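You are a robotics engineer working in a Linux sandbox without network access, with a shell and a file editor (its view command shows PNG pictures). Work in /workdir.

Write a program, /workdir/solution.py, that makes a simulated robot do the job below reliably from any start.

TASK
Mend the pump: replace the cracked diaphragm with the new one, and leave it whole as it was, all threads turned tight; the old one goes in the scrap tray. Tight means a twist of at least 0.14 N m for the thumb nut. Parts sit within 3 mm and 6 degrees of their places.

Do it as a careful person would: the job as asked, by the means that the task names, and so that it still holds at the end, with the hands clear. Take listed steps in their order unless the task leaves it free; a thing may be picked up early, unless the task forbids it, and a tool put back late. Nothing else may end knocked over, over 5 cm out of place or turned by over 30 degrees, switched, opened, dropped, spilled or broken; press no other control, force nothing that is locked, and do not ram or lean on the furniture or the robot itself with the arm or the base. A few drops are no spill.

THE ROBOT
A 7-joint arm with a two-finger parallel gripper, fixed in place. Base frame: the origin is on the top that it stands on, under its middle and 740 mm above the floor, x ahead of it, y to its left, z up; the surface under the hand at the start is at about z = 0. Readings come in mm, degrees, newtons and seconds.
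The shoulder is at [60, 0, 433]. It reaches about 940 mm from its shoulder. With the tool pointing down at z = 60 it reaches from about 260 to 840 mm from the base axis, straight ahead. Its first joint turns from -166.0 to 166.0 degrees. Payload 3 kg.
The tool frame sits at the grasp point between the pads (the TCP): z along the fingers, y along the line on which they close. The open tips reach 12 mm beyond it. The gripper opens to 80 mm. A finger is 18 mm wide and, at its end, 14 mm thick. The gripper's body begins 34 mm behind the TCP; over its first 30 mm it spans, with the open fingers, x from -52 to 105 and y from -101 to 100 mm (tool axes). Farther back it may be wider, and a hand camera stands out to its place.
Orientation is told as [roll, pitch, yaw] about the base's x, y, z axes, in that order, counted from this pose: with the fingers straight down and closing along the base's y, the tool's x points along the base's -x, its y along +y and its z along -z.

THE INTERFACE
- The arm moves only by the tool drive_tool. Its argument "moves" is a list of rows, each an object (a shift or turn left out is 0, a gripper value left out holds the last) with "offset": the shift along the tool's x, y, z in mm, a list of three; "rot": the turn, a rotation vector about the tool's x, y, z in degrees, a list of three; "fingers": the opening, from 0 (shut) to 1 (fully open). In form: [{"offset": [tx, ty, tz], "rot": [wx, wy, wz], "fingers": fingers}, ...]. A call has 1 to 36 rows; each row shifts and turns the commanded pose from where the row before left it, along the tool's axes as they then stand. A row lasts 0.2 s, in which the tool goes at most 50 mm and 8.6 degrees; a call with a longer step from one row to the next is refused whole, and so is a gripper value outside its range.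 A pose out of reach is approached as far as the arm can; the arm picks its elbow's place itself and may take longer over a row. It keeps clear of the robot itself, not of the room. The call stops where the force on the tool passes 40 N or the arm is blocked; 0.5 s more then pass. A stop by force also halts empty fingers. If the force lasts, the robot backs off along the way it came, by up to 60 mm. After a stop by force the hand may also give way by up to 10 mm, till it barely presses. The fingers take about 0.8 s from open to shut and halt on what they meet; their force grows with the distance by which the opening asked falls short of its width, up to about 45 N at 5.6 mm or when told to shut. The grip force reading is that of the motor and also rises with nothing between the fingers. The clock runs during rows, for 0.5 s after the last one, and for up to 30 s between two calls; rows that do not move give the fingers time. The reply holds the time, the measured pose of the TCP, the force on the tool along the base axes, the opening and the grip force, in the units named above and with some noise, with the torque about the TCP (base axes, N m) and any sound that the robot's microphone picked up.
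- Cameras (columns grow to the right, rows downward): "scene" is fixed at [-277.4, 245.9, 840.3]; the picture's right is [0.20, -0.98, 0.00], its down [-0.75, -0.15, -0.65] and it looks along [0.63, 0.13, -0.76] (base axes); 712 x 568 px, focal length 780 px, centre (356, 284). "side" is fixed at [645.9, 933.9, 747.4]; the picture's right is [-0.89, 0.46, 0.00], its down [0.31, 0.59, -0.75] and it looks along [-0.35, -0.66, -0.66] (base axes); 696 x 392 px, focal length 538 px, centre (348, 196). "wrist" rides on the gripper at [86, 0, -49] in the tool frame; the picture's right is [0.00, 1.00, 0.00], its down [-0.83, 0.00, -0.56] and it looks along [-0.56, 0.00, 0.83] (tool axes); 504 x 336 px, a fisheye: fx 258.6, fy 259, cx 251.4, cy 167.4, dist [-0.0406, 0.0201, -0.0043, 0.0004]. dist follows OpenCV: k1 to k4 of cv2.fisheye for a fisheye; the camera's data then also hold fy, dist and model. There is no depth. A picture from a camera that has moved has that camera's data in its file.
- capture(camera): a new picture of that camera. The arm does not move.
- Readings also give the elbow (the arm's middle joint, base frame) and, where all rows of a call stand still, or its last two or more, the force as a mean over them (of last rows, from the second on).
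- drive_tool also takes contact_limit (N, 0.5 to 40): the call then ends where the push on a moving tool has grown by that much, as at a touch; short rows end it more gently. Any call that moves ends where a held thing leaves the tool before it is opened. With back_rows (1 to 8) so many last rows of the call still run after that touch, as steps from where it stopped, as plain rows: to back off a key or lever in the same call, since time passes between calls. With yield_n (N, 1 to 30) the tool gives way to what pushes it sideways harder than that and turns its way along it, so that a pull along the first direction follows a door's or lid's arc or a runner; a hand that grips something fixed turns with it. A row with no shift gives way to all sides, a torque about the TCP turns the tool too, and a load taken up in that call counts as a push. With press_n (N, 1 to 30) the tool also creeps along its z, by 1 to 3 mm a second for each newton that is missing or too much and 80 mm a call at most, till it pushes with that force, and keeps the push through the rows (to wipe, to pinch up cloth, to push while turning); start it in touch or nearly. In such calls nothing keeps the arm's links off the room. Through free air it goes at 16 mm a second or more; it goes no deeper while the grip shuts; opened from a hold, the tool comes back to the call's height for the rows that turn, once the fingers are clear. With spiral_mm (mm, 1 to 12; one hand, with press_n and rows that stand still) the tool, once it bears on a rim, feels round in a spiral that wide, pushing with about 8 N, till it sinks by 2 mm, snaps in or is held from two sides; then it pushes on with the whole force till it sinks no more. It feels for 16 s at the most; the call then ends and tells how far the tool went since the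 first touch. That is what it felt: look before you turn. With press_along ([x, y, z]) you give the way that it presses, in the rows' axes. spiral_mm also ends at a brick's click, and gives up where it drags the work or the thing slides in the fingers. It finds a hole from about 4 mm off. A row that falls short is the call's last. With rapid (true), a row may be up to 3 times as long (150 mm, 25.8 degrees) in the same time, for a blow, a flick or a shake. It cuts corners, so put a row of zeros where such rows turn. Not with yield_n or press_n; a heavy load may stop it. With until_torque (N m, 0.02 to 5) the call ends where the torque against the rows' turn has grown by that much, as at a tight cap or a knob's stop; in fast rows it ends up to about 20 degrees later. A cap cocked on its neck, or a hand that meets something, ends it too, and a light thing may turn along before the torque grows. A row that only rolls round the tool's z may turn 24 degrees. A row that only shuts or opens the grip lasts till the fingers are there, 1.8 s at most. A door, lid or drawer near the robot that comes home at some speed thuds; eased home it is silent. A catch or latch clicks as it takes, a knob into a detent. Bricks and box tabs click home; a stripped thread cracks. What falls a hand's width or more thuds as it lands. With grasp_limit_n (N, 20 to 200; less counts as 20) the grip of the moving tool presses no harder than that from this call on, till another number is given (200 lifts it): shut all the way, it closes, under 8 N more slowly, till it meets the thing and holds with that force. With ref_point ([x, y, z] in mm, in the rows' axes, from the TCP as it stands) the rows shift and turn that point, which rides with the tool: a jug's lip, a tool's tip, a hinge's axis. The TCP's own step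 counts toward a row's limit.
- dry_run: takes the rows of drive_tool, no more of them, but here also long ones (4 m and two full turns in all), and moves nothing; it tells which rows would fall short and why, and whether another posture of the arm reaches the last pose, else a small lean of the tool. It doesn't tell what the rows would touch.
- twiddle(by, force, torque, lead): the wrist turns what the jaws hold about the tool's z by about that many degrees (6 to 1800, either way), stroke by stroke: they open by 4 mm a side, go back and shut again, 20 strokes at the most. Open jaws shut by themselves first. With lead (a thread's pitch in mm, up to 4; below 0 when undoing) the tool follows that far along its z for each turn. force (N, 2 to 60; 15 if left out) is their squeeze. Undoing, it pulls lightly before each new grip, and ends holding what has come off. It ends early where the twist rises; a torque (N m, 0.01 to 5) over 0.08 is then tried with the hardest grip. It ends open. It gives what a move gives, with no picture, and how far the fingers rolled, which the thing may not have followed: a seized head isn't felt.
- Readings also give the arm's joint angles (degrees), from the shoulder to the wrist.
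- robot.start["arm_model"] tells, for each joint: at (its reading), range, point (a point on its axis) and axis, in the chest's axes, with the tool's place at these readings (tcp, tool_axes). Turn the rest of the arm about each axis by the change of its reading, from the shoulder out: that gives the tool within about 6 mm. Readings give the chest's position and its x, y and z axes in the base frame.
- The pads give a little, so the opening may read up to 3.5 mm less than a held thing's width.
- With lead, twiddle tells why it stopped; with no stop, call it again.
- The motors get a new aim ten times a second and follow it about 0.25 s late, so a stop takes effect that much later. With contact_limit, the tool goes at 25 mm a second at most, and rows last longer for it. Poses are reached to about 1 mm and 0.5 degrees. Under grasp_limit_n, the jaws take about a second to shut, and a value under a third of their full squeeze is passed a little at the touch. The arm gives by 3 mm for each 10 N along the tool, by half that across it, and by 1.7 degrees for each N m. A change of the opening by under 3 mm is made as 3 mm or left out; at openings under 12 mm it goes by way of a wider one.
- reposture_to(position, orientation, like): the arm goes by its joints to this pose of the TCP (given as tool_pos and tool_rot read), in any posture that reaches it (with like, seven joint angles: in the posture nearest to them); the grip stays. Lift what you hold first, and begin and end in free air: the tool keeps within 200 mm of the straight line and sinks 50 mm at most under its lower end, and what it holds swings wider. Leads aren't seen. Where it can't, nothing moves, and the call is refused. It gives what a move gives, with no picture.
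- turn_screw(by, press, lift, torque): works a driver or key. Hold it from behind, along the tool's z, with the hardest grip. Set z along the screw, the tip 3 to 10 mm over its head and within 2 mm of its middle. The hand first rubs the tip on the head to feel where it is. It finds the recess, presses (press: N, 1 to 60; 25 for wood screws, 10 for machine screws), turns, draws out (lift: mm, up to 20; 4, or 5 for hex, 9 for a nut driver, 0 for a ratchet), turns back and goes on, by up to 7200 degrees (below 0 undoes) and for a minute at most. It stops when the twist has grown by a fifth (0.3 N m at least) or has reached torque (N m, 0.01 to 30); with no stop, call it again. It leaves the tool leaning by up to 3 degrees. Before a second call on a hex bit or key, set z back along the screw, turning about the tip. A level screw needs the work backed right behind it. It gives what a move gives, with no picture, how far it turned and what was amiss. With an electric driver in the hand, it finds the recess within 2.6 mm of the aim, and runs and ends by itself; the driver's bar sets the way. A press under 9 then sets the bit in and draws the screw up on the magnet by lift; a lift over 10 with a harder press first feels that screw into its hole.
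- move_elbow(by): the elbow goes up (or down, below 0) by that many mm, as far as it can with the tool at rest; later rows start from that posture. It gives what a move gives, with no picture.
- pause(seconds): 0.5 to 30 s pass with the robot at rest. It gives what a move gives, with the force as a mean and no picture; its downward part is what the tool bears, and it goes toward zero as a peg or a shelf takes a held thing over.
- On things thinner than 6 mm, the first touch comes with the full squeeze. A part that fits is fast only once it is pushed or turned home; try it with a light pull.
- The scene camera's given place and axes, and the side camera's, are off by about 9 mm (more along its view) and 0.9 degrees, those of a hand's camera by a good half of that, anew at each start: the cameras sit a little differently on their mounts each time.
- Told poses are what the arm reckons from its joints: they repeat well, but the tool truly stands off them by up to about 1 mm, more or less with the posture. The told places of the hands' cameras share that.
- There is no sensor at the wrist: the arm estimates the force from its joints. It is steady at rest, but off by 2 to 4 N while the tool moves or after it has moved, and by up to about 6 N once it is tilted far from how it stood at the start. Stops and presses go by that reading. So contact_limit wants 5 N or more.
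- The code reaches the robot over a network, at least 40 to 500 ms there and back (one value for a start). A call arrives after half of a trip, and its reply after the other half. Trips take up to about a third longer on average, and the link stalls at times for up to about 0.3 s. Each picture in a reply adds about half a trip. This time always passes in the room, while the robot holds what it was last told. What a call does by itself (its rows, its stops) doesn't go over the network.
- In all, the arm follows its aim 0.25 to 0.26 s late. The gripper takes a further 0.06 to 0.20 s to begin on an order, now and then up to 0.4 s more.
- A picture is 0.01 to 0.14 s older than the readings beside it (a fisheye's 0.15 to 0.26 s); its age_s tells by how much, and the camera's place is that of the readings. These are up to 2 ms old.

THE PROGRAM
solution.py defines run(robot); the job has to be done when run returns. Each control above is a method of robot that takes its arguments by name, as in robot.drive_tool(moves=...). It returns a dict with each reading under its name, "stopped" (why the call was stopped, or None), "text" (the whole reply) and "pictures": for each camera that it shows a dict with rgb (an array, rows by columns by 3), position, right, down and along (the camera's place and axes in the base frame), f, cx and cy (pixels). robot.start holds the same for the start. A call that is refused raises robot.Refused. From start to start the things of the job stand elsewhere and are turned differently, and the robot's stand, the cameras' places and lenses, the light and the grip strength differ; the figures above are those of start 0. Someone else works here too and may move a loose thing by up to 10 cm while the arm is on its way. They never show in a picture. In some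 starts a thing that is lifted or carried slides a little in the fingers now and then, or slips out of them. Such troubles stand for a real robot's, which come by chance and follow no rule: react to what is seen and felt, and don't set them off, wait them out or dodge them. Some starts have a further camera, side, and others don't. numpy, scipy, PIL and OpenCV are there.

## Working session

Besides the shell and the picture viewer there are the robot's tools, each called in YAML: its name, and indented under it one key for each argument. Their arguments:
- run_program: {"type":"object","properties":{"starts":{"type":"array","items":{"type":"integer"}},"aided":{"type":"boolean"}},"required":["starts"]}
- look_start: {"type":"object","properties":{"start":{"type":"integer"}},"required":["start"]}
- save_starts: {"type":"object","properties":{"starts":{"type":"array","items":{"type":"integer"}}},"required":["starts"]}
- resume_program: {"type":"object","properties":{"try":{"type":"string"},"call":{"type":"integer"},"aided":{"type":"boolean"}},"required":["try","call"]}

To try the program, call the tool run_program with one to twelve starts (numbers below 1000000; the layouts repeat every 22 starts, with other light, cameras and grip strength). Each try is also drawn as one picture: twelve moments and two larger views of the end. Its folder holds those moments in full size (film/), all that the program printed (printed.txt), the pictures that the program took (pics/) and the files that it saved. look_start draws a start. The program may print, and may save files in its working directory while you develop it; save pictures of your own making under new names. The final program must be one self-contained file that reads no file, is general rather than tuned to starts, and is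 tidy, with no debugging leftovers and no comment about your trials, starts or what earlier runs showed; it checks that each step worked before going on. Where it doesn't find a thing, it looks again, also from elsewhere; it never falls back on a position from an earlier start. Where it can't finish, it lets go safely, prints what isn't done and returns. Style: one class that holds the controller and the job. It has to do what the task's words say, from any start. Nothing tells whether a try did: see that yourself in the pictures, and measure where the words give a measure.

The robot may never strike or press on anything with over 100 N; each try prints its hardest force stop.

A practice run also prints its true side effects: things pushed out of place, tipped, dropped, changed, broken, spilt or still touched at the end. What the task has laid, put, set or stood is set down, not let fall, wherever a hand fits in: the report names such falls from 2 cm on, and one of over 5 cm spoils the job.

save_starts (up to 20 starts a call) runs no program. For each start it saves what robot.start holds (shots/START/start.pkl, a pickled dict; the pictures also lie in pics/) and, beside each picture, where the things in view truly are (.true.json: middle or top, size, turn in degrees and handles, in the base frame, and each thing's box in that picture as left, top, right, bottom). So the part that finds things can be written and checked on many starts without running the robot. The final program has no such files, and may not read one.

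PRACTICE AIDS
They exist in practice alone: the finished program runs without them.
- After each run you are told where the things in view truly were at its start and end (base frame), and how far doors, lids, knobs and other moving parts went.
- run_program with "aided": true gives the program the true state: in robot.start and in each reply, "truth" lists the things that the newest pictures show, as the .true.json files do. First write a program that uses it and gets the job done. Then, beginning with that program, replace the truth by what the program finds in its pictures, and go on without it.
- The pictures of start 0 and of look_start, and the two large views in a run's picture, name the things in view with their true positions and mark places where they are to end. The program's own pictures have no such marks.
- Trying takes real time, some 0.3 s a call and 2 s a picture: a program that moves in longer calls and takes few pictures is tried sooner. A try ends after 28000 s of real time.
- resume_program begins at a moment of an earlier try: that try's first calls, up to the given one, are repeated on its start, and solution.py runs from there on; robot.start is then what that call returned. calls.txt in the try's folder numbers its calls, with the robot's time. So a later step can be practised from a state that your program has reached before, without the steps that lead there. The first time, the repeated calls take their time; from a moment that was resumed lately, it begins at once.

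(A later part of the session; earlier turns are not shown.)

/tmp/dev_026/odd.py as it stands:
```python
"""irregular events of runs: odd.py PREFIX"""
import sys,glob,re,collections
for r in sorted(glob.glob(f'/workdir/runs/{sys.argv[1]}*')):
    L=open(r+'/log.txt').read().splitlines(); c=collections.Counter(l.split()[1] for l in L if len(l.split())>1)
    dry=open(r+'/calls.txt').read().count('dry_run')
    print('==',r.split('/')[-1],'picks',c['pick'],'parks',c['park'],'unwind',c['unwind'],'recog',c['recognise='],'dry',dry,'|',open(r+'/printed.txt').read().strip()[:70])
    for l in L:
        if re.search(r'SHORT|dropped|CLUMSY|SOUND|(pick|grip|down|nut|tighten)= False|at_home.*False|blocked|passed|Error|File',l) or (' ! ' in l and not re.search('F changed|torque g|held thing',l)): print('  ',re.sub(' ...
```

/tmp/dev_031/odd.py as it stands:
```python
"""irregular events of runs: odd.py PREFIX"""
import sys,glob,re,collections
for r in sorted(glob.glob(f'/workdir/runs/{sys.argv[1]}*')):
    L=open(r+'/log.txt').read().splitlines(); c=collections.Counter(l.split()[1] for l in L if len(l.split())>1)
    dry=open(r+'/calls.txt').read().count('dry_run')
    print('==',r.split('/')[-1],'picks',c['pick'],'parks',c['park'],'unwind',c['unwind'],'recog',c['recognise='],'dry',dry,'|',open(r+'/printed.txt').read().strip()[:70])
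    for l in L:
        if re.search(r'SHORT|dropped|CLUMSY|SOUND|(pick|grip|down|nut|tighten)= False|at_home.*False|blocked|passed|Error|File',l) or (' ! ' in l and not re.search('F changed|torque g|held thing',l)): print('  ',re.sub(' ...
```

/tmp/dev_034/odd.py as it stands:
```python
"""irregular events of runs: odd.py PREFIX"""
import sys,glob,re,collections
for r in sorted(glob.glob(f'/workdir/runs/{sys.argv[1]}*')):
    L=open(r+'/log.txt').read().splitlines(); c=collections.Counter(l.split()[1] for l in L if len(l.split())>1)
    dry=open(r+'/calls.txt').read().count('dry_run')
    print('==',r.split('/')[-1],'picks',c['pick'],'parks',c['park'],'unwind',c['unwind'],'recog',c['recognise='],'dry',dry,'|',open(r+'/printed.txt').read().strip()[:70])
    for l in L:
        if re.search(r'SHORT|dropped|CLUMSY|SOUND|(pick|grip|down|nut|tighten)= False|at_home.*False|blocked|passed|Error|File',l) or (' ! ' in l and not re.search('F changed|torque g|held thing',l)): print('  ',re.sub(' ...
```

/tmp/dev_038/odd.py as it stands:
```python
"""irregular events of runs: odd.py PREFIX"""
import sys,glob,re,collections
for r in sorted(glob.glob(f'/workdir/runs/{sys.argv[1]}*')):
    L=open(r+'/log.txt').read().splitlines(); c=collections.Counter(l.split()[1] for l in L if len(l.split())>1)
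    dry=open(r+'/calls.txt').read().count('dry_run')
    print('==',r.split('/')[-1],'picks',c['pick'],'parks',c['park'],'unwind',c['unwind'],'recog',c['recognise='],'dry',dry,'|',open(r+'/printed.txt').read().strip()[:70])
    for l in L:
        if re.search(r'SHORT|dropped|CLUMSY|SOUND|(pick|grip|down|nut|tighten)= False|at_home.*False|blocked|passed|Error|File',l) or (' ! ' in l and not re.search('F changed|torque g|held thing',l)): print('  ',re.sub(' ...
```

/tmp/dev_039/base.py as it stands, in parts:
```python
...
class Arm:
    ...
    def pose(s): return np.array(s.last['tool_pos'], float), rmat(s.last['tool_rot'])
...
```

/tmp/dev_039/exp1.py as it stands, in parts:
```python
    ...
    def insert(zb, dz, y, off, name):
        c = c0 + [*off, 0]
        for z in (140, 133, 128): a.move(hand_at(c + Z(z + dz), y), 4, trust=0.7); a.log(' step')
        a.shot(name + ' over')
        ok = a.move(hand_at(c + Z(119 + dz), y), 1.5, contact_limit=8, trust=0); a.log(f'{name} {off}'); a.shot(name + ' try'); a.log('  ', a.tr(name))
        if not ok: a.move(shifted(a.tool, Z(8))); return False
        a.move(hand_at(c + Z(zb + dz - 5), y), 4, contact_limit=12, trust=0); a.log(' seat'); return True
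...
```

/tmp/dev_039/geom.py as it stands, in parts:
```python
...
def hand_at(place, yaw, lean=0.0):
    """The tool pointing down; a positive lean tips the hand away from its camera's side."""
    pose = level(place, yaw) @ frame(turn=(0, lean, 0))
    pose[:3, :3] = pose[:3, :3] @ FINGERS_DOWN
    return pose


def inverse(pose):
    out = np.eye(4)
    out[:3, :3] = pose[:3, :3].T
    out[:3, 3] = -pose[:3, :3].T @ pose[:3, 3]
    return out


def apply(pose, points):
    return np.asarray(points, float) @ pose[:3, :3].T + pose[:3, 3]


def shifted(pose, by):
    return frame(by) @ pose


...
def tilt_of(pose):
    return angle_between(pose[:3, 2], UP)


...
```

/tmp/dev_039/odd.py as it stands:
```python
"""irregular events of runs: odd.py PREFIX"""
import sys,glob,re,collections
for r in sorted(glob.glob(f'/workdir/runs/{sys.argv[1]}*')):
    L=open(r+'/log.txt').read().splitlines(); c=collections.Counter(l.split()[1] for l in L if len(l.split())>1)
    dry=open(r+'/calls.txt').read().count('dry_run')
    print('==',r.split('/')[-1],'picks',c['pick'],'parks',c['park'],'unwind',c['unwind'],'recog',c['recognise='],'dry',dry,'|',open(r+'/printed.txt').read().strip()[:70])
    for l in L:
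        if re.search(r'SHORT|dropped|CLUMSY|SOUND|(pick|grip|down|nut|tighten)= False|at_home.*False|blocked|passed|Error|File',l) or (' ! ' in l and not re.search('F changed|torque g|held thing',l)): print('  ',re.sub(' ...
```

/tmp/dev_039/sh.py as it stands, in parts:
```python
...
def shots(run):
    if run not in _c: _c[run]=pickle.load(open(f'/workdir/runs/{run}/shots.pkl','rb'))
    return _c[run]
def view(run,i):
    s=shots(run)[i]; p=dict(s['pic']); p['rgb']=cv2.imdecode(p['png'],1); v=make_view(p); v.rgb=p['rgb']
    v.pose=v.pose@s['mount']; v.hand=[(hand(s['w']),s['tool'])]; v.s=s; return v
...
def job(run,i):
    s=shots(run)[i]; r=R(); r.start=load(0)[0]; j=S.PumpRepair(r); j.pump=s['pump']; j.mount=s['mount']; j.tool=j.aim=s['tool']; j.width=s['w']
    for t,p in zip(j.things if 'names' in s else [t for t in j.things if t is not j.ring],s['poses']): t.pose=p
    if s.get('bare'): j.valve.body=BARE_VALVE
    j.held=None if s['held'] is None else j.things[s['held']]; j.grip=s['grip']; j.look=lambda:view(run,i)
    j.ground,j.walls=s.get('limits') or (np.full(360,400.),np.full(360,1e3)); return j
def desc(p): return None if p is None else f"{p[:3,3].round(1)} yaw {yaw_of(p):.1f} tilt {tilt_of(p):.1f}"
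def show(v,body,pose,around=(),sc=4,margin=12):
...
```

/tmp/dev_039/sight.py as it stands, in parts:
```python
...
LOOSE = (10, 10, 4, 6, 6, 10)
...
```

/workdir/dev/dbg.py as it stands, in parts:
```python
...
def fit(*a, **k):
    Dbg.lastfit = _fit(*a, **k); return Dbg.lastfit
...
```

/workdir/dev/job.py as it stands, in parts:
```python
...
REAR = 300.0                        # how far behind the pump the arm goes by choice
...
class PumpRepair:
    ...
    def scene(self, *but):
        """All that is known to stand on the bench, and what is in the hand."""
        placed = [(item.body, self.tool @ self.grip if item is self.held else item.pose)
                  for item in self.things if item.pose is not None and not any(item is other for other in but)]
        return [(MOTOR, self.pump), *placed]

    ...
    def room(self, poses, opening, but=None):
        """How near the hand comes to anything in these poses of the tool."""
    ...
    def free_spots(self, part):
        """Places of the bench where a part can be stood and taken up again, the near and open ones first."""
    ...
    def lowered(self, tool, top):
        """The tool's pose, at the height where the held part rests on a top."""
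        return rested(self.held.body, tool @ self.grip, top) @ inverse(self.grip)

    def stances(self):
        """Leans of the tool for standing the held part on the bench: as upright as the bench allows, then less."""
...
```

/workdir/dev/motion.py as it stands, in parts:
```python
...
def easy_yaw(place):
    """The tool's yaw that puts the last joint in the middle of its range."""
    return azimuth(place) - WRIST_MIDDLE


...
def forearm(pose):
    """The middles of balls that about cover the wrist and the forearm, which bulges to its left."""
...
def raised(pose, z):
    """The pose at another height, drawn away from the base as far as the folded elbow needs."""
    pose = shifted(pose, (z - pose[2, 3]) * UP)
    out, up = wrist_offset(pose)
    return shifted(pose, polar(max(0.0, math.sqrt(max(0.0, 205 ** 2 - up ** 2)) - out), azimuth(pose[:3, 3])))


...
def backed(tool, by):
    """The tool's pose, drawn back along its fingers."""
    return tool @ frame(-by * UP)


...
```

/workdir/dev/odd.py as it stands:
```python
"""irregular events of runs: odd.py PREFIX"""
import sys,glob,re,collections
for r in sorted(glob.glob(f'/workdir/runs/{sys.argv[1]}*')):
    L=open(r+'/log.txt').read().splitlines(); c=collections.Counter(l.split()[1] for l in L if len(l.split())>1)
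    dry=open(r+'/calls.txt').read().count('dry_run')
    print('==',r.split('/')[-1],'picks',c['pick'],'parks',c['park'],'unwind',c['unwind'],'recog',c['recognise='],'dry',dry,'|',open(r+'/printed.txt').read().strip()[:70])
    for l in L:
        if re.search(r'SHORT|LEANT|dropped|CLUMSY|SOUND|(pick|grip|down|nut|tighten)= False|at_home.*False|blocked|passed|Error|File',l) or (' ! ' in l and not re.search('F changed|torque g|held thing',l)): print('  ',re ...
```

```bash
cd /workdir; cp /tmp/solution_039.py /tmp/keep.py; python3 dev/odd.py 052 | cut -c1-170; echo; grep -n "screw_on" runs/052_start880064/log.txt | head -2; sed -n '/screw_on/,$p' runs/052_start880064/log.txt | sed 's/  */ /g' | cut -c1-130
```

```text
== 052_start155 picks 9 parks 5 unwind 0 recog 6 dry 15 | The pump is mended.
== 052_start160 picks 10 parks 5 unwind 2 recog 9 dry 16 | The pump is mended.
   418 pick= False w55.8
   974 ! [325.2, 98.3, 178.8] 174 w 33.9 q -74 -126 SHORT
   976 ! [325.1, 98.5, 178.0] 173 w 33.9 q -73 -124 SHORT
== 052_start161 picks 9 parks 5 unwind 2 recog 8 dry 25 | The pump is mended.
   592 ! [410.9, 417.0, 148.8] -157 w 23.8 q 41 -122 row 7: F passed its limit at 40 N (the readings are from aft
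== 052_start165 picks 10 parks 6 unwind 2 recog 6 dry 17 | The pump is mended.
   813 start_nut= False 
== 052_start166 picks 9 parks 5 unwind 2 recog 6 dry 28 | The pump is mended.
== 052_start167 picks 9 parks 5 unwind 1 recog 6 dry 15 | The pump is mended.
== 052_start170 picks 9 parks 5 unwind 2 recog 8 dry 16 | The thumb nut slipped from the fingers.
The pump is mended.
   106 LEANT [577.9, -65.8, 176.6] heard: thud
   106 SOUND thud
   107 dropped= True 
== 052_start172 picks 9 parks 5 unwind 0 recog 7 dry 15 | The pump is mended.
== 052_start173 picks 10 parks 6 unwind 3 recog 7 dry 17 | The pump is mended.
   416 ! [279.9, 217.5, 214.5] 93 w 69.7 q -103 -87 SHORT
   934 ! [326.5, 98.7, 181.4] 173 w 33.8 q -73 -124 SHORT
   935 ! [326.8, 99.1, 181.4] 173 w 33.8 q -73 -124 SHORT
== 052_start175 picks 9 parks 5 unwind 0 recog 7 dry 16 | The pump is mended.
== 052_start240 picks 9 parks 5 unwind 0 recog 7 dry 16 | The pump is mended.
== 052_start880064 picks 18 parks 15 unwind 1 recog 20 dry 168 | The thumb nut slipped from the fingers.
The thumb nut slipped from the
   622 LEANT [44.2, 649.4, 166.1] heard: thud
   622 SOUND thud
   623 dropped= True 
   623 start_nut= False 
   646 pick= False w24.0
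   674 LEANT [98.2, 339.2, 165.4] heard: thud, thud
   674 SOUND thud, thud
   675 dropped= True 
   675 start_nut= False 
   679 ! [100.3, 335.0, 188.8] 92 w 0.0 q -58 119 SHORT
   681 ! [94.2, 341.3, 186.7] 93 w 0.0 q -57 118 SHORT
   682 ! [87.7, 348.8, 185.7] 93 w 0.0 q -56 119 SHORT
   686 ! [87.4, 347.9, 188.0] 93 w 0.0 q -57 120 SHORT
   904 start_nut= False 
   941 start_nut= False 
   979 start_nut= False 
   1016 start_nut= False 
   1054 start_nut= False 
   1090 start_nut= False 
   1128 start_nut= False 
   1167 start_nut= False 
   1203 start_nut= False 

103:605 screw_on thumb 90
605 screw_on thumb 90
608 locate= thumb #62 (43.6,662.3,0.0 y-223.9 t0.0)
608 pick thumb #62
608 best_grip= thumb (43.6,662.3,26.0 y-225.0 t0.0v) 37 
620 start_nut 90
622 LEANT [44.2, 649.4, 166.1] heard: thud
622 ! [44.2, 649.4, 166.1] 144 w 0.0 q 52 -22 row 6: the held thing left the tool; the commanded pose is n
622 SOUND thud
623 dropped= True 
623 start_nut= False 
626 recognise= #64#65 thumb 0.92(76.5,712.6,26.1 y-182.2 t0.0v) 
631 recognise= #66#67 thumb 0.87(76.8,712.7,26.1 y-188.6 t0.0v) 
631 locate= thumb #66#67 (76.8,712.7,26.1 y-194.6 t0.0v)
631 pick thumb #66#67
631 best_grip= thumb (78.8,712.9,16.1 y-173.6 t24.0v) 36 
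646 pick= False w24.0
651 recognise= #69#70 thumb 0.88(76.4,712.2,26.1 y-168.6 t0.0v) 
651 locate= thumb #69#70 (76.4,712.2,26.1 y-142.6 t0.0v)
651 pick thumb #69#70
651 best_grip= thumb (76.4,712.2,24.0 y-262.6 t0.0v) 24 
668 start_nut 90
668 park
668 measure_grip= True #72 (3.0,-0.0,-4.1 y-120.5 t5.8) w11.1
674 LEANT [98.2, 339.2, 165.4] heard: thud, thud
674 ! [98.2, 339.2, 165.4] 127 w 0.0 q 9 -10 row 14: the held thing left the tool; the commanded pose is 
674 SOUND thud, thud
675 dropped= True 
675 start_nut= False 
679 ! [100.3, 335.0, 188.8] 92 w 0.0 q -58 119 SHORT
679 recognise= #73#74 thumb 0.79(-129.0,610.4,26.1 y-185.4 t0.0v) 
681 ! [94.2, 341.3, 186.7] 93 w 0.0 q -57 118 SHORT
682 ! [87.7, 348.8, 185.7] 93 w 0.0 q -56 119 SHORT
682 unwind
686 ! [87.4, 347.9, 188.0] 93 w 0.0 q -57 120 SHORT
695 recognise= #75#76 thumb 0.87(-127.8,612.0,26.1 y-188.5 t0.0v) 
695 locate= thumb #75#76 (-127.8,612.0,26.1 y-191.5 t0.0v)
695 pick thumb #75#76
695 best_grip= thumb (-125.8,612.2,16.1 y-173.5 t24.0v) 36 
711 start_nut 90
711 park
711 measure_grip= True #78 (-6.5,-0.4,-8.9 y16.7 t23.5) w23.5
757 NO 20 (170.2,609.2,18.8 y-234.6 t134.0) would fall short: row 3 (row 3: the arm is stretched; short by 28.0 mm and 31.0 degree
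843 NO 60 (40.9,624.7,18.8 y-268.3 t134.0) would fall short: row 6, 7 (row 6: the arm is stretched; short by 39.0 mm and 0.0 degre
892 set_down (161.8,384.9,21.0 y-239.0 t18.4v) 0
895 measure_grip= True #110 (-11.3,0.2,12.0 y17.4 t20.7) w10.0
900 ! [161.1, 385.0, 38.9] 121 w 10.0 q -14 -31 row 7: F changed by 
904 start_nut= False 
908 recognise= #111#112 thumb 0.97(158.6,389.4,26.1 y-188.8 t0.0v) 
908 locate= thumb #111#112 (158.6,389.4,26.1 y-120.8 t0.0v)
908 pick thumb #111#112
908 best_grip= thumb (160.2,388.1,16.1 y-218.8 t24.0v) 36 
925 start_nut 90
925 park
925 measure_grip= True #114 (-6.0,-0.3,-8.7 y-98.7 t23.3) w24.0
930 set_down (161.5,385.4,21.2 y-239.0 t18.4v) 0
932 measure_grip= True #116 (-6.4,-0.2,-8.1 y-98.7 t23.7) w24.0
936 ! [161.5, 384.9, 22.0] 121 w 24.0 q -15 -33 row 7: F changed by 
941 start_nut= False 
944 recognise= #117#118 thumb 0.95(161.9,371.0,26.1 y-191.2 t0.0v) 
944 locate= thumb #117#118 (161.9,371.0,26.1 y-244.2 t0.0v)
944 pick thumb #117#118
944 best_grip= thumb (162.1,369.0,16.1 y-266.2 t24.0v) 36 
962 start_nut 90
962 park
962 measure_grip= True #120 (-4.4,0.2,-9.9 y-20.2 t23.2) w24.0
968 set_down (161.3,386.7,19.6 y-239.0 t17.6v) 0
970 measure_grip= True #122 (-5.8,-0.1,-8.7 y-20.2 t23.4) w24.0
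975 ! [160.8, 387.2, 21.4] 121 w 24.0 q -24 -57 row 7: F changed by 
979 start_nut= False 
983 recognise= #123#124 thumb 0.93(173.2,372.3,26.1 y-190.5 t0.0v) 
983 locate= thumb #123#124 (173.2,372.3,26.1 y-159.5 t0.0v)
983 pick thumb #123#124
983 best_grip= thumb (172.8,370.3,16.1 y79.5 t24.0v) 37 
1000 start_nut 90
1000 park
1000 measure_grip= True #126 (-6.3,0.4,-7.3 y-123.1 t23.4) w23.5
1005 set_down (162.2,385.8,22.6 y-239.0 t19.2v) 0
1007 measure_grip= True #128 (-6.5,-0.1,-7.8 y-123.2 t23.8) w23.5
1012 ! [162.5, 385.6, 22.2] 121 w 23.5 q -24 -53 row 7: F changed by 
1016 start_nut= False 
1020 recognise= #129#130 thumb 0.95(169.6,370.5,26.1 y-189.5 t0.0v) 
1020 locate= thumb #129#130 (169.6,370.5,26.1 y-269.5 t0.0v)
1020 pick thumb #129#130
1020 best_grip= thumb (169.3,368.5,16.1 y80.5 t24.0v) 36 
1037 start_nut 90
1037 park
1037 measure_grip= True #132 (-6.3,0.3,-8.1 y-9.2 t22.5) w23.5
1043 set_down (162.2,385.6,21.9 y-238.9 t19.2v) 0
1045 measure_grip= True #134 (-5.9,-0.3,-8.9 y-9.0 t23.5) w23.5
1049 ! [162.1, 385.8, 21.0] 121 w 23.5 q -24 -52 row 7: F changed by 
1054 start_nut= False 
1058 recognise= #135#136 thumb 0.99(166.7,378.5,26.1 y-190.4 t0.0v) 
1058 locate= thumb #135#136 (166.7,378.5,26.1 y-148.4 t0.0v)
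1058 pick thumb #135#136
1058 best_grip= thumb (166.3,376.5,16.1 y79.6 t24.0v) 36 
1075 start_nut 90
1075 park
1075 measure_grip= True #138 (-5.9,0.5,-8.2 y-134.5 t23.0) w24.0
1080 set_down (162.2,386.1,21.6 y-238.9 t18.4v) 0
1082 measure_grip= True #140 (-6.4,-0.0,-8.3 y-134.9 t24.4) w23.5
1086 ! [162.6, 386.5, 22.0] 121 w 23.5 q -24 -55 row 7: F changed by 
1090 start_nut= False 
1094 recognise= #141#142 thumb 0.95(169.3,372.3,26.1 y-190.2 t0.0v) 
1094 locate= thumb #141#142 (169.3,372.3,26.1 y77.8 t0.0v)
1094 pick thumb #141#142
1094 best_grip= thumb (169.0,370.3,16.1 y79.8 t24.0v) 37 
1111 start_nut 90
1111 park
1111 measure_grip= True #144 (-5.9,0.3,-8.5 y1.9 t23.1) w24.0
1116 set_down (162.1,385.9,21.4 y-238.9 t18.4v) 0
1119 measure_grip= True #146 (-5.5,0.1,-9.0 y2.0 t23.6) w24.0
1123 ! [162.2, 386.4, 20.7] 121 w 24.0 q -24 -55 row 7: F changed by 
1128 start_nut= False 
1132 recognise= #147#148 thumb 0.95(172.8,376.3,26.1 y-189.5 t0.0v) 
1132 locate= thumb #147#148 (172.8,376.3,26.1 y-138.5 t0.0v)
1132 pick thumb #147#148
1132 best_grip= thumb (174.8,376.0,16.1 y-189.5 t24.0v) 36 
1150 start_nut 90
1150 park
1150 measure_grip= True #150 (-6.4,-0.4,-8.5 y-48.1 t23.6) w23.5
1156 set_down (161.7,385.1,21.4 y-239.0 t18.4v) 0
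1158 measure_grip= True #152 (-6.1,-0.2,-8.6 y-48.1 t23.7) w23.5
1162 ! [161.7, 385.5, 21.3] 121 w 23.5 q -23 -53 row 7: F changed by 
1167 start_nut= False 
1170 recognise= #153#154 thumb 0.98(166.1,378.9,26.1 y-192.5 t0.0v) 
1170 locate= thumb #153#154 (166.1,378.9,26.1 y-188.5 t0.0v)
1170 pick thumb #153#154
1170 best_grip= thumb (165.6,376.9,16.1 y77.5 t24.0v) 37 
1187 start_nut 90
1187 park
1187 measure_grip= True #156 (-5.8,0.0,-8.8 y-94.4 t22.8) w24.0
1192 set_down (161.7,385.7,21.1 y-239.0 t18.4v) 0
1194 measure_grip= True #158 (-5.7,0.1,-9.0 y-94.4 t23.4) w24.0
1198 ! [161.5, 386.0, 21.3] 121 w 24.0 q -26 -58 row 7: F changed by 
1203 start_nut= False 
1203 withdraw
```

```bash
cd /workdir; cat > /tmp/t81.py <<'E'
import sys; sys.path.insert(0,'/workdir/dev')
from sh import *
run='052_start880064'
j=job(run,114)
print(desc(j.pump), [ (t.name[:5],None if t.pose is None else t.pose[:3,3].round().tolist()) for t in j.things])
spots=j.free_spots(j.held)[:160]; print(len(spots))
st=j.stances(); print([round(tilt_of(s)) for s in st])
for stance in st[:3]:
    print('stance',round(tilt_of(stance)))
    for spot in spots[:10:3]+spots[10::12]:
        out=[]
        for strain in (0,-45,45,-90,90,-135,135):
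            tool=hand_at(spot,easy_yaw(spot)+strain)@stance
            tool=j.lowered(shifted(tool,(spot-(tool@j.grip)[:3,3])*[1,1,0]),0)
            poses = [raised(tool, tool[2, 3] + rise) for rise in (0, 20, 45, 90, 150)]
            out.append('%4.0f/%4.0f'%(REAR-apply(inverse(j.pump),forearm(tool))[:,1].max(),j.room(poses,j.width+10)))
        print(spot[:2].round(),apply(inverse(j.pump),spot)[:2].round(),' '.join(out))
E
python3 /tmp/t81.py; grep -c . runs/052_start880064/calls.txt; grep " NO " runs/052_start880064/log.txt | cut -c1-260
```

```text
[ 84.8 500.5   0. ] yaw -269.9 tilt 0.0 [('thumb', [159.0, 389.0, 26.0]), ('thumb', [211.0, 394.0, 0.0]), ('thumb', [219.0, 598.0, 0.0]), ('pump ', [85.0, 501.0, 109.0]), ('valve', [85.0, 501.0, 92.0]), ('crack', [33.0, 802.0, 4.0]), ('new d', [85.0, 501.0, 80.0]), ('seal ', [85.0, 501.0, 104.0]), ('scrap', [31.0, 798.0, -0.0]), ('leafl', [-130.0, 488.0, 0.0])]
160
[46, 37, 18, 0]
stance 46
[102. 335.] [-165.  -17.]  199/  -9  258/ -27  159/   5  341/  -4  191/   5  390/   5  297/   5
[125. 339.] [-161.  -40.]  222/ -19  286/ -16  184/   2  369/   5  208/   5  411/   5  309/   5
[116. 325.] [-175.  -31.]  214/ -13  275/ -16  174/   5  358/   5  200/   5  406/   5  303/   5
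[ 91. 323.] [-178.   -6.]  189/  -1  244/ -27  148/   5  326/   4  183/   5  383/   5  290/   5
[ 79. 323.] [-178.    7.]  176/   5  228/ -27  135/   5  310/   5  174/   5  370/   5  284/   5
[ 34. 658.] [158.  51.]   92/  -5  176/  -8   90/  -5  284/  -5  141/ -16  310/  -5  252/ -17
[ 56. 337.] [-163.   29.]  151/  -2  200/ -21  112/   5  282/  -5  159/   5  345/   5  271/   5
[122. 351.] [-149.  -37.]  218/ -22  282/ -16  180/  -0  365/  -5  206/   5  405/   5  309/   5
[122. 650.] [149. -38.]  182/   4  276/   5  179/  -5  372/  -5  215/ -15  380/   5  322/ -36
[ 69. 347.] [-153.   16.]  163/  -3  216/ -38  125/   5  299/  -8  168/   5  356/   5  279/   5
[165. 302.] [-199.  -80.]  270/ -16  340/   5  230/   5  419/   5  236/   5  454/   4  327/   5
[180. 665.] [164. -95.]  241/   5  340/  -1  236/   0  427/   5  264/ -21  419/  -4  367/ -16
[156. 677.] [176. -72.]  216/  -0  314/  -5  213/   5  405/   5  244/ -24  403/   5  349/ -16
[129. 636.] [135. -44.]  189/   5  283/   5  186/  -7  377/  -6  220/ -19  385/  -1  327/ -39
[ 12. 351.] [-149.   73.]  101/   5  147/  -9   69/ -13  228/ -31  130/   5  293/   5  237/   5
[184. 648.] [ 147. -100.]  247/   5  344/   5  244/ -12  430/   1  268/ -19  423/  -3  369/ -16
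[198. 305.] [-196. -113.]  306/ -13  382/   3  268/  -4  455/  -4  264/   5  482/   5  347/   5
stance 37
[102. 335.] [-165.  -17.]  217/   9  254/ -10  187/   9  313/  -1  213/   9  355/   9  300/   9
[125. 339.] [-161.  -40.]  239/ -10  280/  -5  211/   2  341/   7  231/   9  375/   9  315/   9
[116. 325.] [-175.  -31.]  231/  -1  270/   1  201/   9  330/   9  223/   9  370/   9  308/   9
[ 91. 323.] [-178.   -6.]  208/   9  241/   1  175/   9  300/   4  204/   9  347/   9  293/   9
[ 79. 323.] [-178.    7.]  196/   8  226/   2  163/   9  285/   9  195/   9  335/   9  285/   9
[ 34. 658.] [158.  51.]  112/   0  177/   2  118/   2  260/   1  160/ -14  279/   1  251/  -5
[ 56. 337.] [-163.   29.]  173/  -2  201/ -10  140/   9  258/  -2  179/   9  309/   9  271/   9
[122. 351.] [-149.  -37.]  234/ -17  276/ -12  208/  -0  337/  -5  229/   9  370/   9  314/   9
[122. 650.] [149. -38.]  199/   9  272/   9  207/   0  347/   1  236/ -12  353/   6  325/ -18
[ 69. 347.] [-153.   16.]  184/  -2  215/ -17  153/   5  274/  -0  188/   9  321/   6  280/   9
[165. 302.] [-199.  -80.]  283/   9  329/   9  256/   9  388/   9  262/   9  421/   9  336/   9
[180. 665.] [164. -95.]  257/   9  333/   6  256/  -3  399/   9  287/ -19  396/   3  372/   9
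[156. 677.] [176. -72.]  232/   9  309/   1  233/   4  378/   9  266/ -22  380/   9  353/   8
[129. 636.] [135. -44.]  206/   9  280/   9  214/  -7  352/   1  242/ -17  359/  -3  330/ -21
[ 12. 351.] [-149.   73.]  123/   9  152/   9   97/   9  207/  -3  147/   9  257/   4  233/   9
[184. 648.] [ 147. -100.]  262/   9  338/   7  263/ -10  403/   1  291/ -15  399/   3  375/   3
[198. 305.] [-196. -113.]  315/   9  368/   9  293/   2  423/   2  290/   9  447/   9  358/   9
stance 18
[102. 335.] [-165.  -17.]  251/  11  245/  11  252/  11  258/   4  265/  11  281/  11  309/  11
[125. 339.] [-161.  -40.]  269/  11  266/  11  275/   4  282/   7  285/  11  303/  11  327/  11
[116. 325.] [-175.  -31.]  264/  11  257/  11  266/  11  271/  11  277/  11  297/  11  319/  11
[ 91. 323.] [-178.   -6.]  245/  11  234/  11  240/  11  245/  11  255/  11  272/  11  299/  11
[ 79. 323.] [-178.    7.]  235/  11  222/  11  228/  11  232/  11  244/  11  259/  11  289/  11
[ 34. 658.] [158.  51.]  156/  11  180/  11  167/  11  210/  11  201/   2  215/  11  184/  -5
[ 56. 337.] [-163.   29.]  214/   5  201/  11  205/  11  210/  11  225/  11  229/  11  270/  11
[122. 351.] [-149.  -37.]  265/  11  264/  11  272/  -3  279/  -4  283/   4  297/   4  325/  11
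[122. 650.] [149. -38.]  238/  11  266/   8  242/   4  295/  11  271/  -5  296/   4  254/  -5
[ 69. 347.] [-153.   16.]  222/   3  213/  11  218/   5  224/  11  236/  11  242/   6  282/   8
[165. 302.] [-199.  -80.]  306/  11  305/  11  318/  11  324/  11  320/  11  348/  11  358/  11
[180. 665.] [164. -95.]  290/  11  321/  11  288/  11  347/  11  311/  -6  345/  11  301/  -5
[156. 677.] [176. -72.]  265/  11  299/  11  266/  11  328/  11  290/  -7  326/  11  282/  -5
[129. 636.] [135. -44.]  245/  11  272/  -1  250/  -7  300/  11  280/  -4  301/  -7  259/  -5
[ 12. 351.] [-149.   73.]  175/  11  161/  11  162/  11  168/  11  187/  11  179/  11  223/  11
[184. 648.] [ 147. -100.]  296/  11  325/  10  294/  10  350/   3  318/  -6  347/  11  304/  -5
[198. 305.] [-196. -113.]  332/  11  338/  11  353/  11  359/  11  351/  11  375/  11  385/  11
756
757    NO 20 (170.2,609.2,18.8 y-234.6 t134.0) would fall short: row 3 (row 3: the arm is stretched; short by 28.0 mm and 31.0 degrees; another posture of the arm reaches the last pose)
843    NO 60 (40.9,624.7,18.8 y-268.3 t134.0) would fall short: row 6, 7 (row 6: the arm is stretched; short by 39.0 mm and 0.0 degrees; no clear posture reaches the last pose from here; it does with the tool turned by [21.0, 15.0, -15.0] degrees
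```

```bash
cd /workdir; python3 dev/sh.py 052_start880064 '[77,78,79,80,81,84,90,100,108,109,110,115]' 1 4; python3 - <<'E'
import sys; sys.path.insert(0,'/workdir/dev')
from sh import *
for i in range(77,116):
    s=shots('052_start880064')[i]; print(i,s['tag'],desc(s['tool']),s['w'])
E
```

```text
77 703s [-107.6  614.3   57.2] yaw -173.5 tilt 155.9 35.9
78 711s [-111.5  614.1   47.4] yaw -173.5 tilt 156.0 23.5
79 716s [113.1 333.6 158.8] yaw -187.4 tilt 133.9 23.2
80 723s [114.5 662.9 158.5] yaw -5.4 tilt 133.9 23.2
81 730s [166.2 356.9 158.9] yaw -151.0 tilt 133.9 23.2
82 735s [ 51.4 331.  158.5] yaw -222.1 tilt 133.8 23.2
83 740s [189.7 690.7 159.9] yaw -189.8 tilt 134.1 23.2
84 746s [  9.1 628.6 159.5] yaw -174.4 tilt 134.1 23.2
85 751s [164.7 281.2 160.2] yaw 69.2 tilt 134.2 23.2
86 757s [ 67.9 667.  158.6] yaw -1.8 tilt 133.9 23.2
87 769s [125.5 380.7 158.6] yaw -143.5 tilt 134.1 23.2
88 773s [176.3 619.5 158.9] yaw -234.8 tilt 134.2 23.2
89 778s [  7.5 366.3 158.8] yaw -215.9 tilt 133.7 23.0
90 782s [227.3 335.5 158.6] yaw -160.3 tilt 134.0 23.0
91 787s [247.3 444.6 158.8] yaw -246.9 tilt 134.2 23.0
92 793s [238.  530.8 158.7] yaw 25.7 tilt 134.0 23.0
93 798s [225.6 671.9 158.4] yaw -14.9 tilt 133.7 23.0
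94 805s [239.1 262.4 159.3] yaw -257.9 tilt 134.1 23.0
95 811s [149.5 729.2 158.4] yaw -7.9 tilt 134.0 23.0
96 818s [ 10.4 324.1 158.3] yaw -215.2 tilt 133.9 10.0
97 824s [222.6 481.3 159.5] yaw 71.4 tilt 134.1 10.0
98 829s [251.9 346.1 158.7] yaw 60.9 tilt 134.1 10.0
99 836s [241.8 714.5 159.2] yaw -193.6 tilt 133.9 10.0
100 843s [265.1 222.8 158.9] yaw -266.4 tilt 134.1 10.0
101 851s [257.  636.8 158.5] yaw -17.9 tilt 133.7 10.0
102 856s [258.9 578.1 158.7] yaw 25.2 tilt 134.0 10.0
103 862s [271.9 408.1 159.2] yaw -251.7 tilt 133.9 10.0
104 866s [278.5 490.2 158.5] yaw -248.4 tilt 133.9 10.0
105 872s [ 40.3 624.6 159.7] yaw -268.4 tilt 143.1 10.0
106 875s [-22.9 580.4 159.3] yaw -261.9 tilt 134.2 10.0
107 882s [ 13.9 687.3 160.2] yaw -86.1 tilt 143.4 10.0
108 889s [-15.3 403.1 159.4] yaw -213.3 tilt 143.3 10.0
109 892s [161.9 384.7 160.5] yaw -238.8 tilt 161.6 10.0
110 895s [161.5 384.9  52.3] yaw -238.8 tilt 161.7 10.0
111 906s [158.  391.2 189.8] yaw -236.7 tilt 179.5 20.0
112 908s [157.5 391.5 189.6] yaw 43.3 tilt 179.9 20.0
113 917s [174.4 375.9  57.4] yaw -218.8 tilt 156.0 35.9
114 925s [171.3 378.7  48.3] yaw -218.8 tilt 156.0 24.0
115 930s [161.7 385.6 162.4] yaw -238.8 tilt 161.5 24.0
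```

View /workdir/v/m.png

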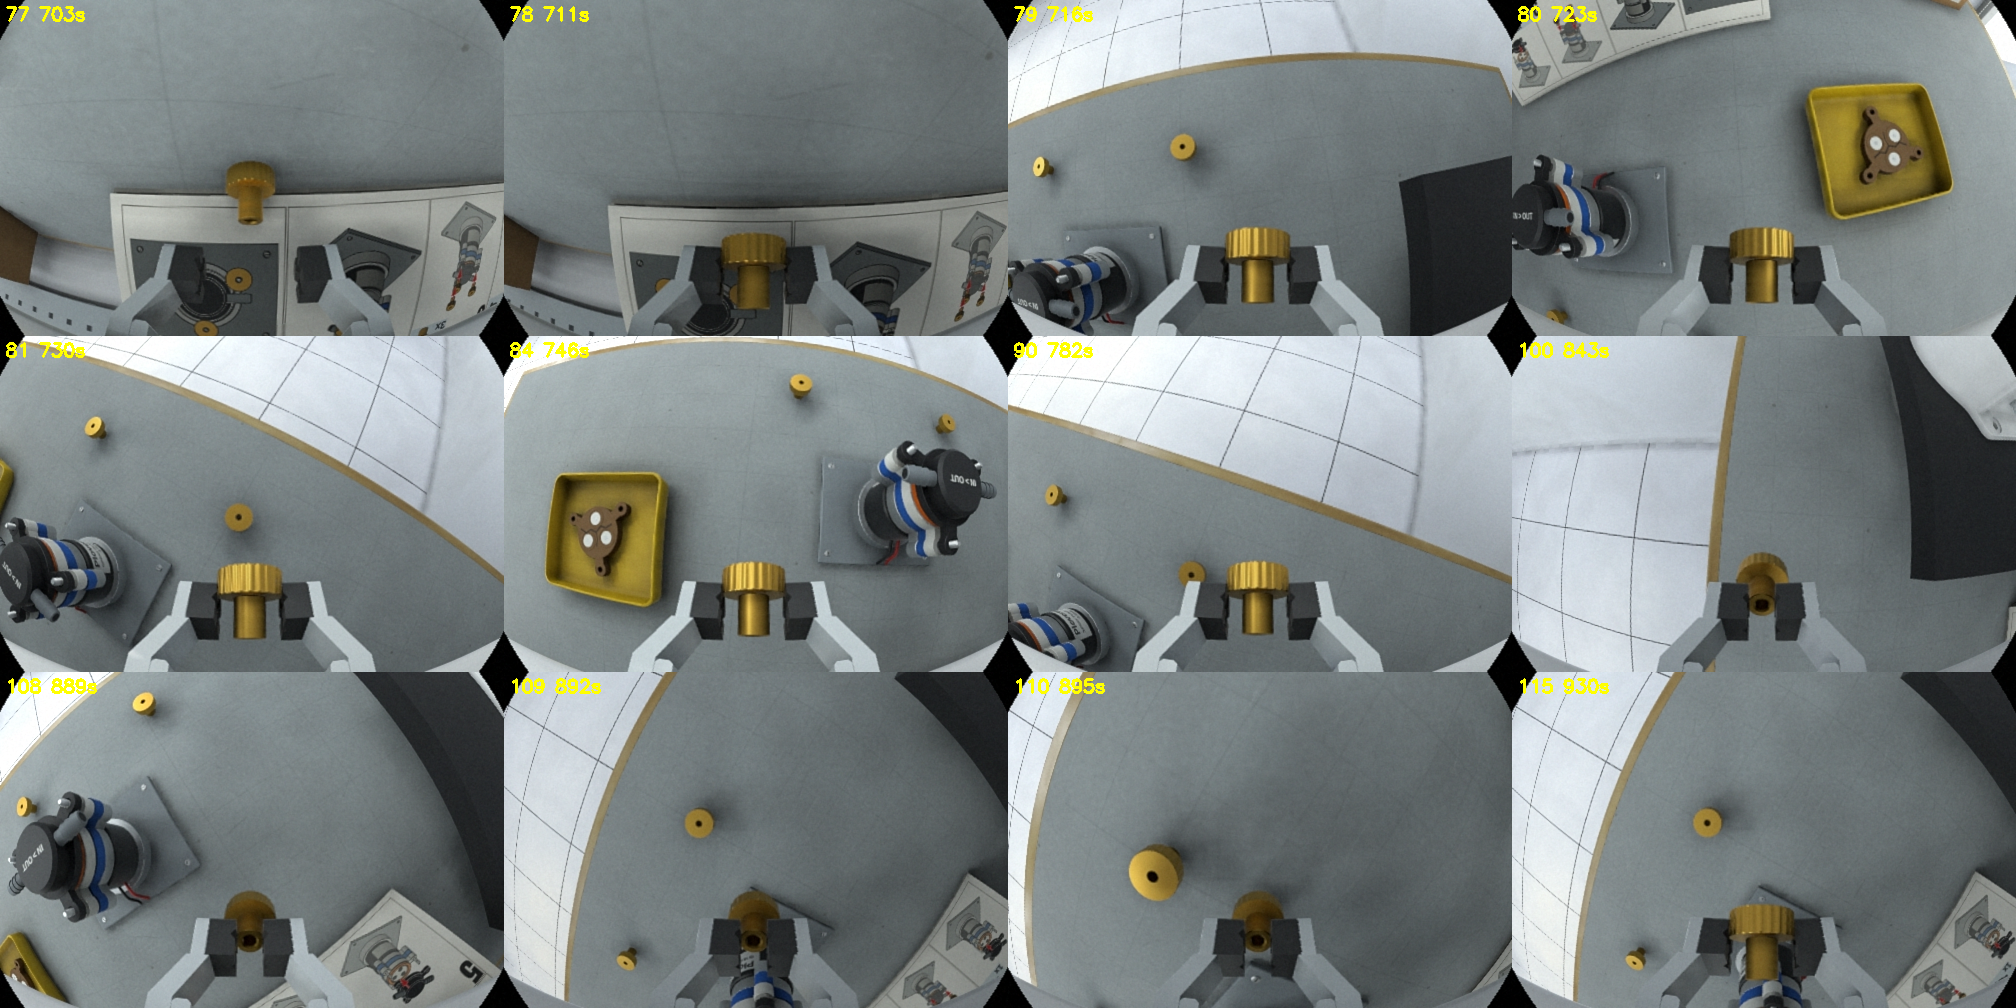

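```bash
cd /workdir; cat > /tmp/t82.py <<'E'
import sys; sys.path.insert(0,'/workdir/dev')
from sh import *
run='052_start880064'
for a,b,c in ((66,67,68),(75,76,77),(111,112,113),(117,118,119)):
    j=job(run,c); part=j.nuts[0]; v=view(run,c); around=j.scene(part)
    f=fit([view(run,a),view(run,b),v],part.body,part.pose,around,LOOSE)
    g=fit([v],part.body,f.pose,around,(0.5,)*6,(2,))
    print(desc(part.pose),desc(f.pose),f.score,g.score,desc(j.tool))
    if c==68: cv2.imwrite('/workdir/v/m.png',show(v,part.body,g.pose,around,5,60)[...,::-1])
E
python3 /tmp/t82.py; grep -n "^5[89][0-9]" runs/052_start161/log.txt | sed 's/  */ /g' | cut -c1-150
```

```text
[ 76.8 712.7  26.1] yaw -194.6 tilt 180.0 [ 77.2 712.   26.6] yaw -191.7 tilt 179.1 0.8149194420514653 0.8010961038514481 [ 96.6 714.6  57.3] yaw -173.9 tilt 155.9
[-127.8  612.    26.1] yaw -191.5 tilt 180.0 [-127.6  612.1   26.7] yaw -196.7 tilt 179.1 0.8503732629083385 0.8823640329217852 [-107.6  614.3   57.2] yaw -173.5 tilt 155.9
[158.6 389.4  26.1] yaw -120.8 tilt 180.0 [158.9 388.9  26.6] yaw -112.6 tilt 178.4 0.9502616588030577 0.9698092020407496 [174.4 375.9  57.4] yaw -218.8 tilt 156.0
[161.9 371.   26.1] yaw -244.2 tilt 180.0 [161.8 370.3  26.2] yaw -252.3 tilt 178.0 0.9291619188378389 0.9270421237227447 [162.9 350.5  57.3] yaw -266.1 tilt 156.2
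118:583 start_nut 210
119:587 measure_grip= True #68 (0.1,1.0,24.6 y3.8 t0.6v) w23.8
120:592 ! [410.9, 417.0, 148.8] -157 w 23.8 q 41 -122 row 7: F passed its limit at 40 N (the readings are from aft
121:596 pull_test= True F -10.9 z 148.3
```

View /workdir/v/m.png

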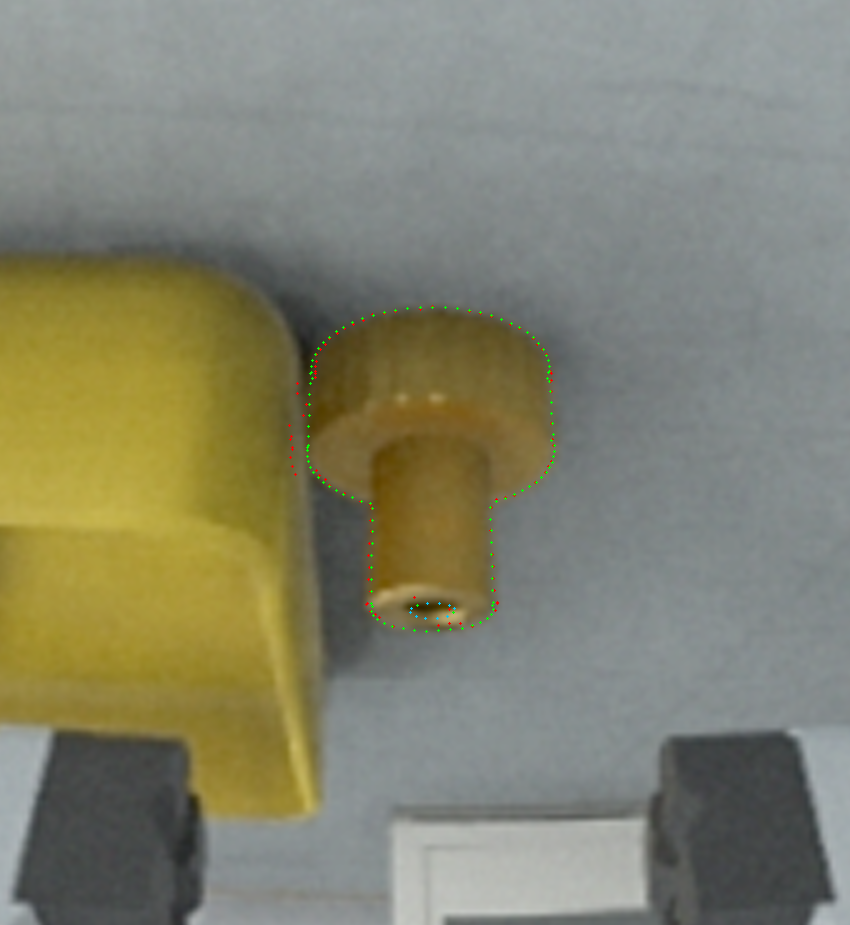

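```bash
cd /workdir; sed -n '/^def skeleton/,/^def /p;/^def distances/,/^def /p' dev/solid.py; cat > /tmp/t83.py <<'E'
import sys; sys.path.insert(0,'/workdir/dev')
from sh import *
run='052_start880064'
j=job(run,68); part=j.nuts[0]
tool=backed(j.tool,-45); print(desc(tool),desc(j.tray.pose))
for o in (36,30,26,24): print(o,j.room([tool],o,part))
print(apply(inverse(j.tray.pose),part.pose[:3,3]), apply(inverse(j.tray.pose)@tool,[(0,s*y,0) for s in (-1,1) for y in (18,32)]))
j=job(run,71); print(desc(j.tray.pose))
E
python3 /tmp/t83.py; awk '$2>630 && $2<648' runs/052_start880064/calls.txt
```

```text
def skeleton(body):
    """Points all over a body's edges."""
    if not hasattr(body, 'skeleton'):
        body.skeleton = outlines(body, 1e4 * UP, 6.0)[0]
    return body.skeleton


def rested(body, pose, top):
def distances(body, points):
    """How far each point lies outside the body; below zero within it."""
    q = np.einsum('nmj,mjk->nmk', points[:, None] - body.pose[:, :3, 3], body.pose[:, :3, :3])
    across = np.where(body.round, np.hypot(q[..., 0], q[..., 1]) - body.size[:, 0],
                      (np.abs(q[..., :2]) - body.size[:, :2]).max(-1))
    return np.maximum(across, np.maximum(-q[..., 2], q[..., 2] - body.size[:, 2])).min(1)


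[ 78.4 712.4  16.2] yaw -173.9 tilt 155.9 [ 31.5 797.9  -0. ] yaw -266.8 tilt 0.0
36 0.42950119062652714
30 -1.9819670569711905
26 -1.1432635005149105
24 -1.8580133389127795
[-87.62 -40.44  26.05] [[ -69.95  -41.07   16.14]
 [ -55.97  -40.37   16.07]
 [-105.9   -42.88   16.31]
 [-119.89  -43.59   16.38]]
[ 31.5 797.9  -0. ] yaw -266.8 tilt 0.0
320 631.4 s drive_tool
321 631.8 s capture
322 635.0 s dry_run
323 636.9 s drive_tool
324 640.3 s drive_tool
325 640.5 s capture
326 642.2 s drive_tool
327 644.2 s drive_tool
328 646.2 s drive_tool
```

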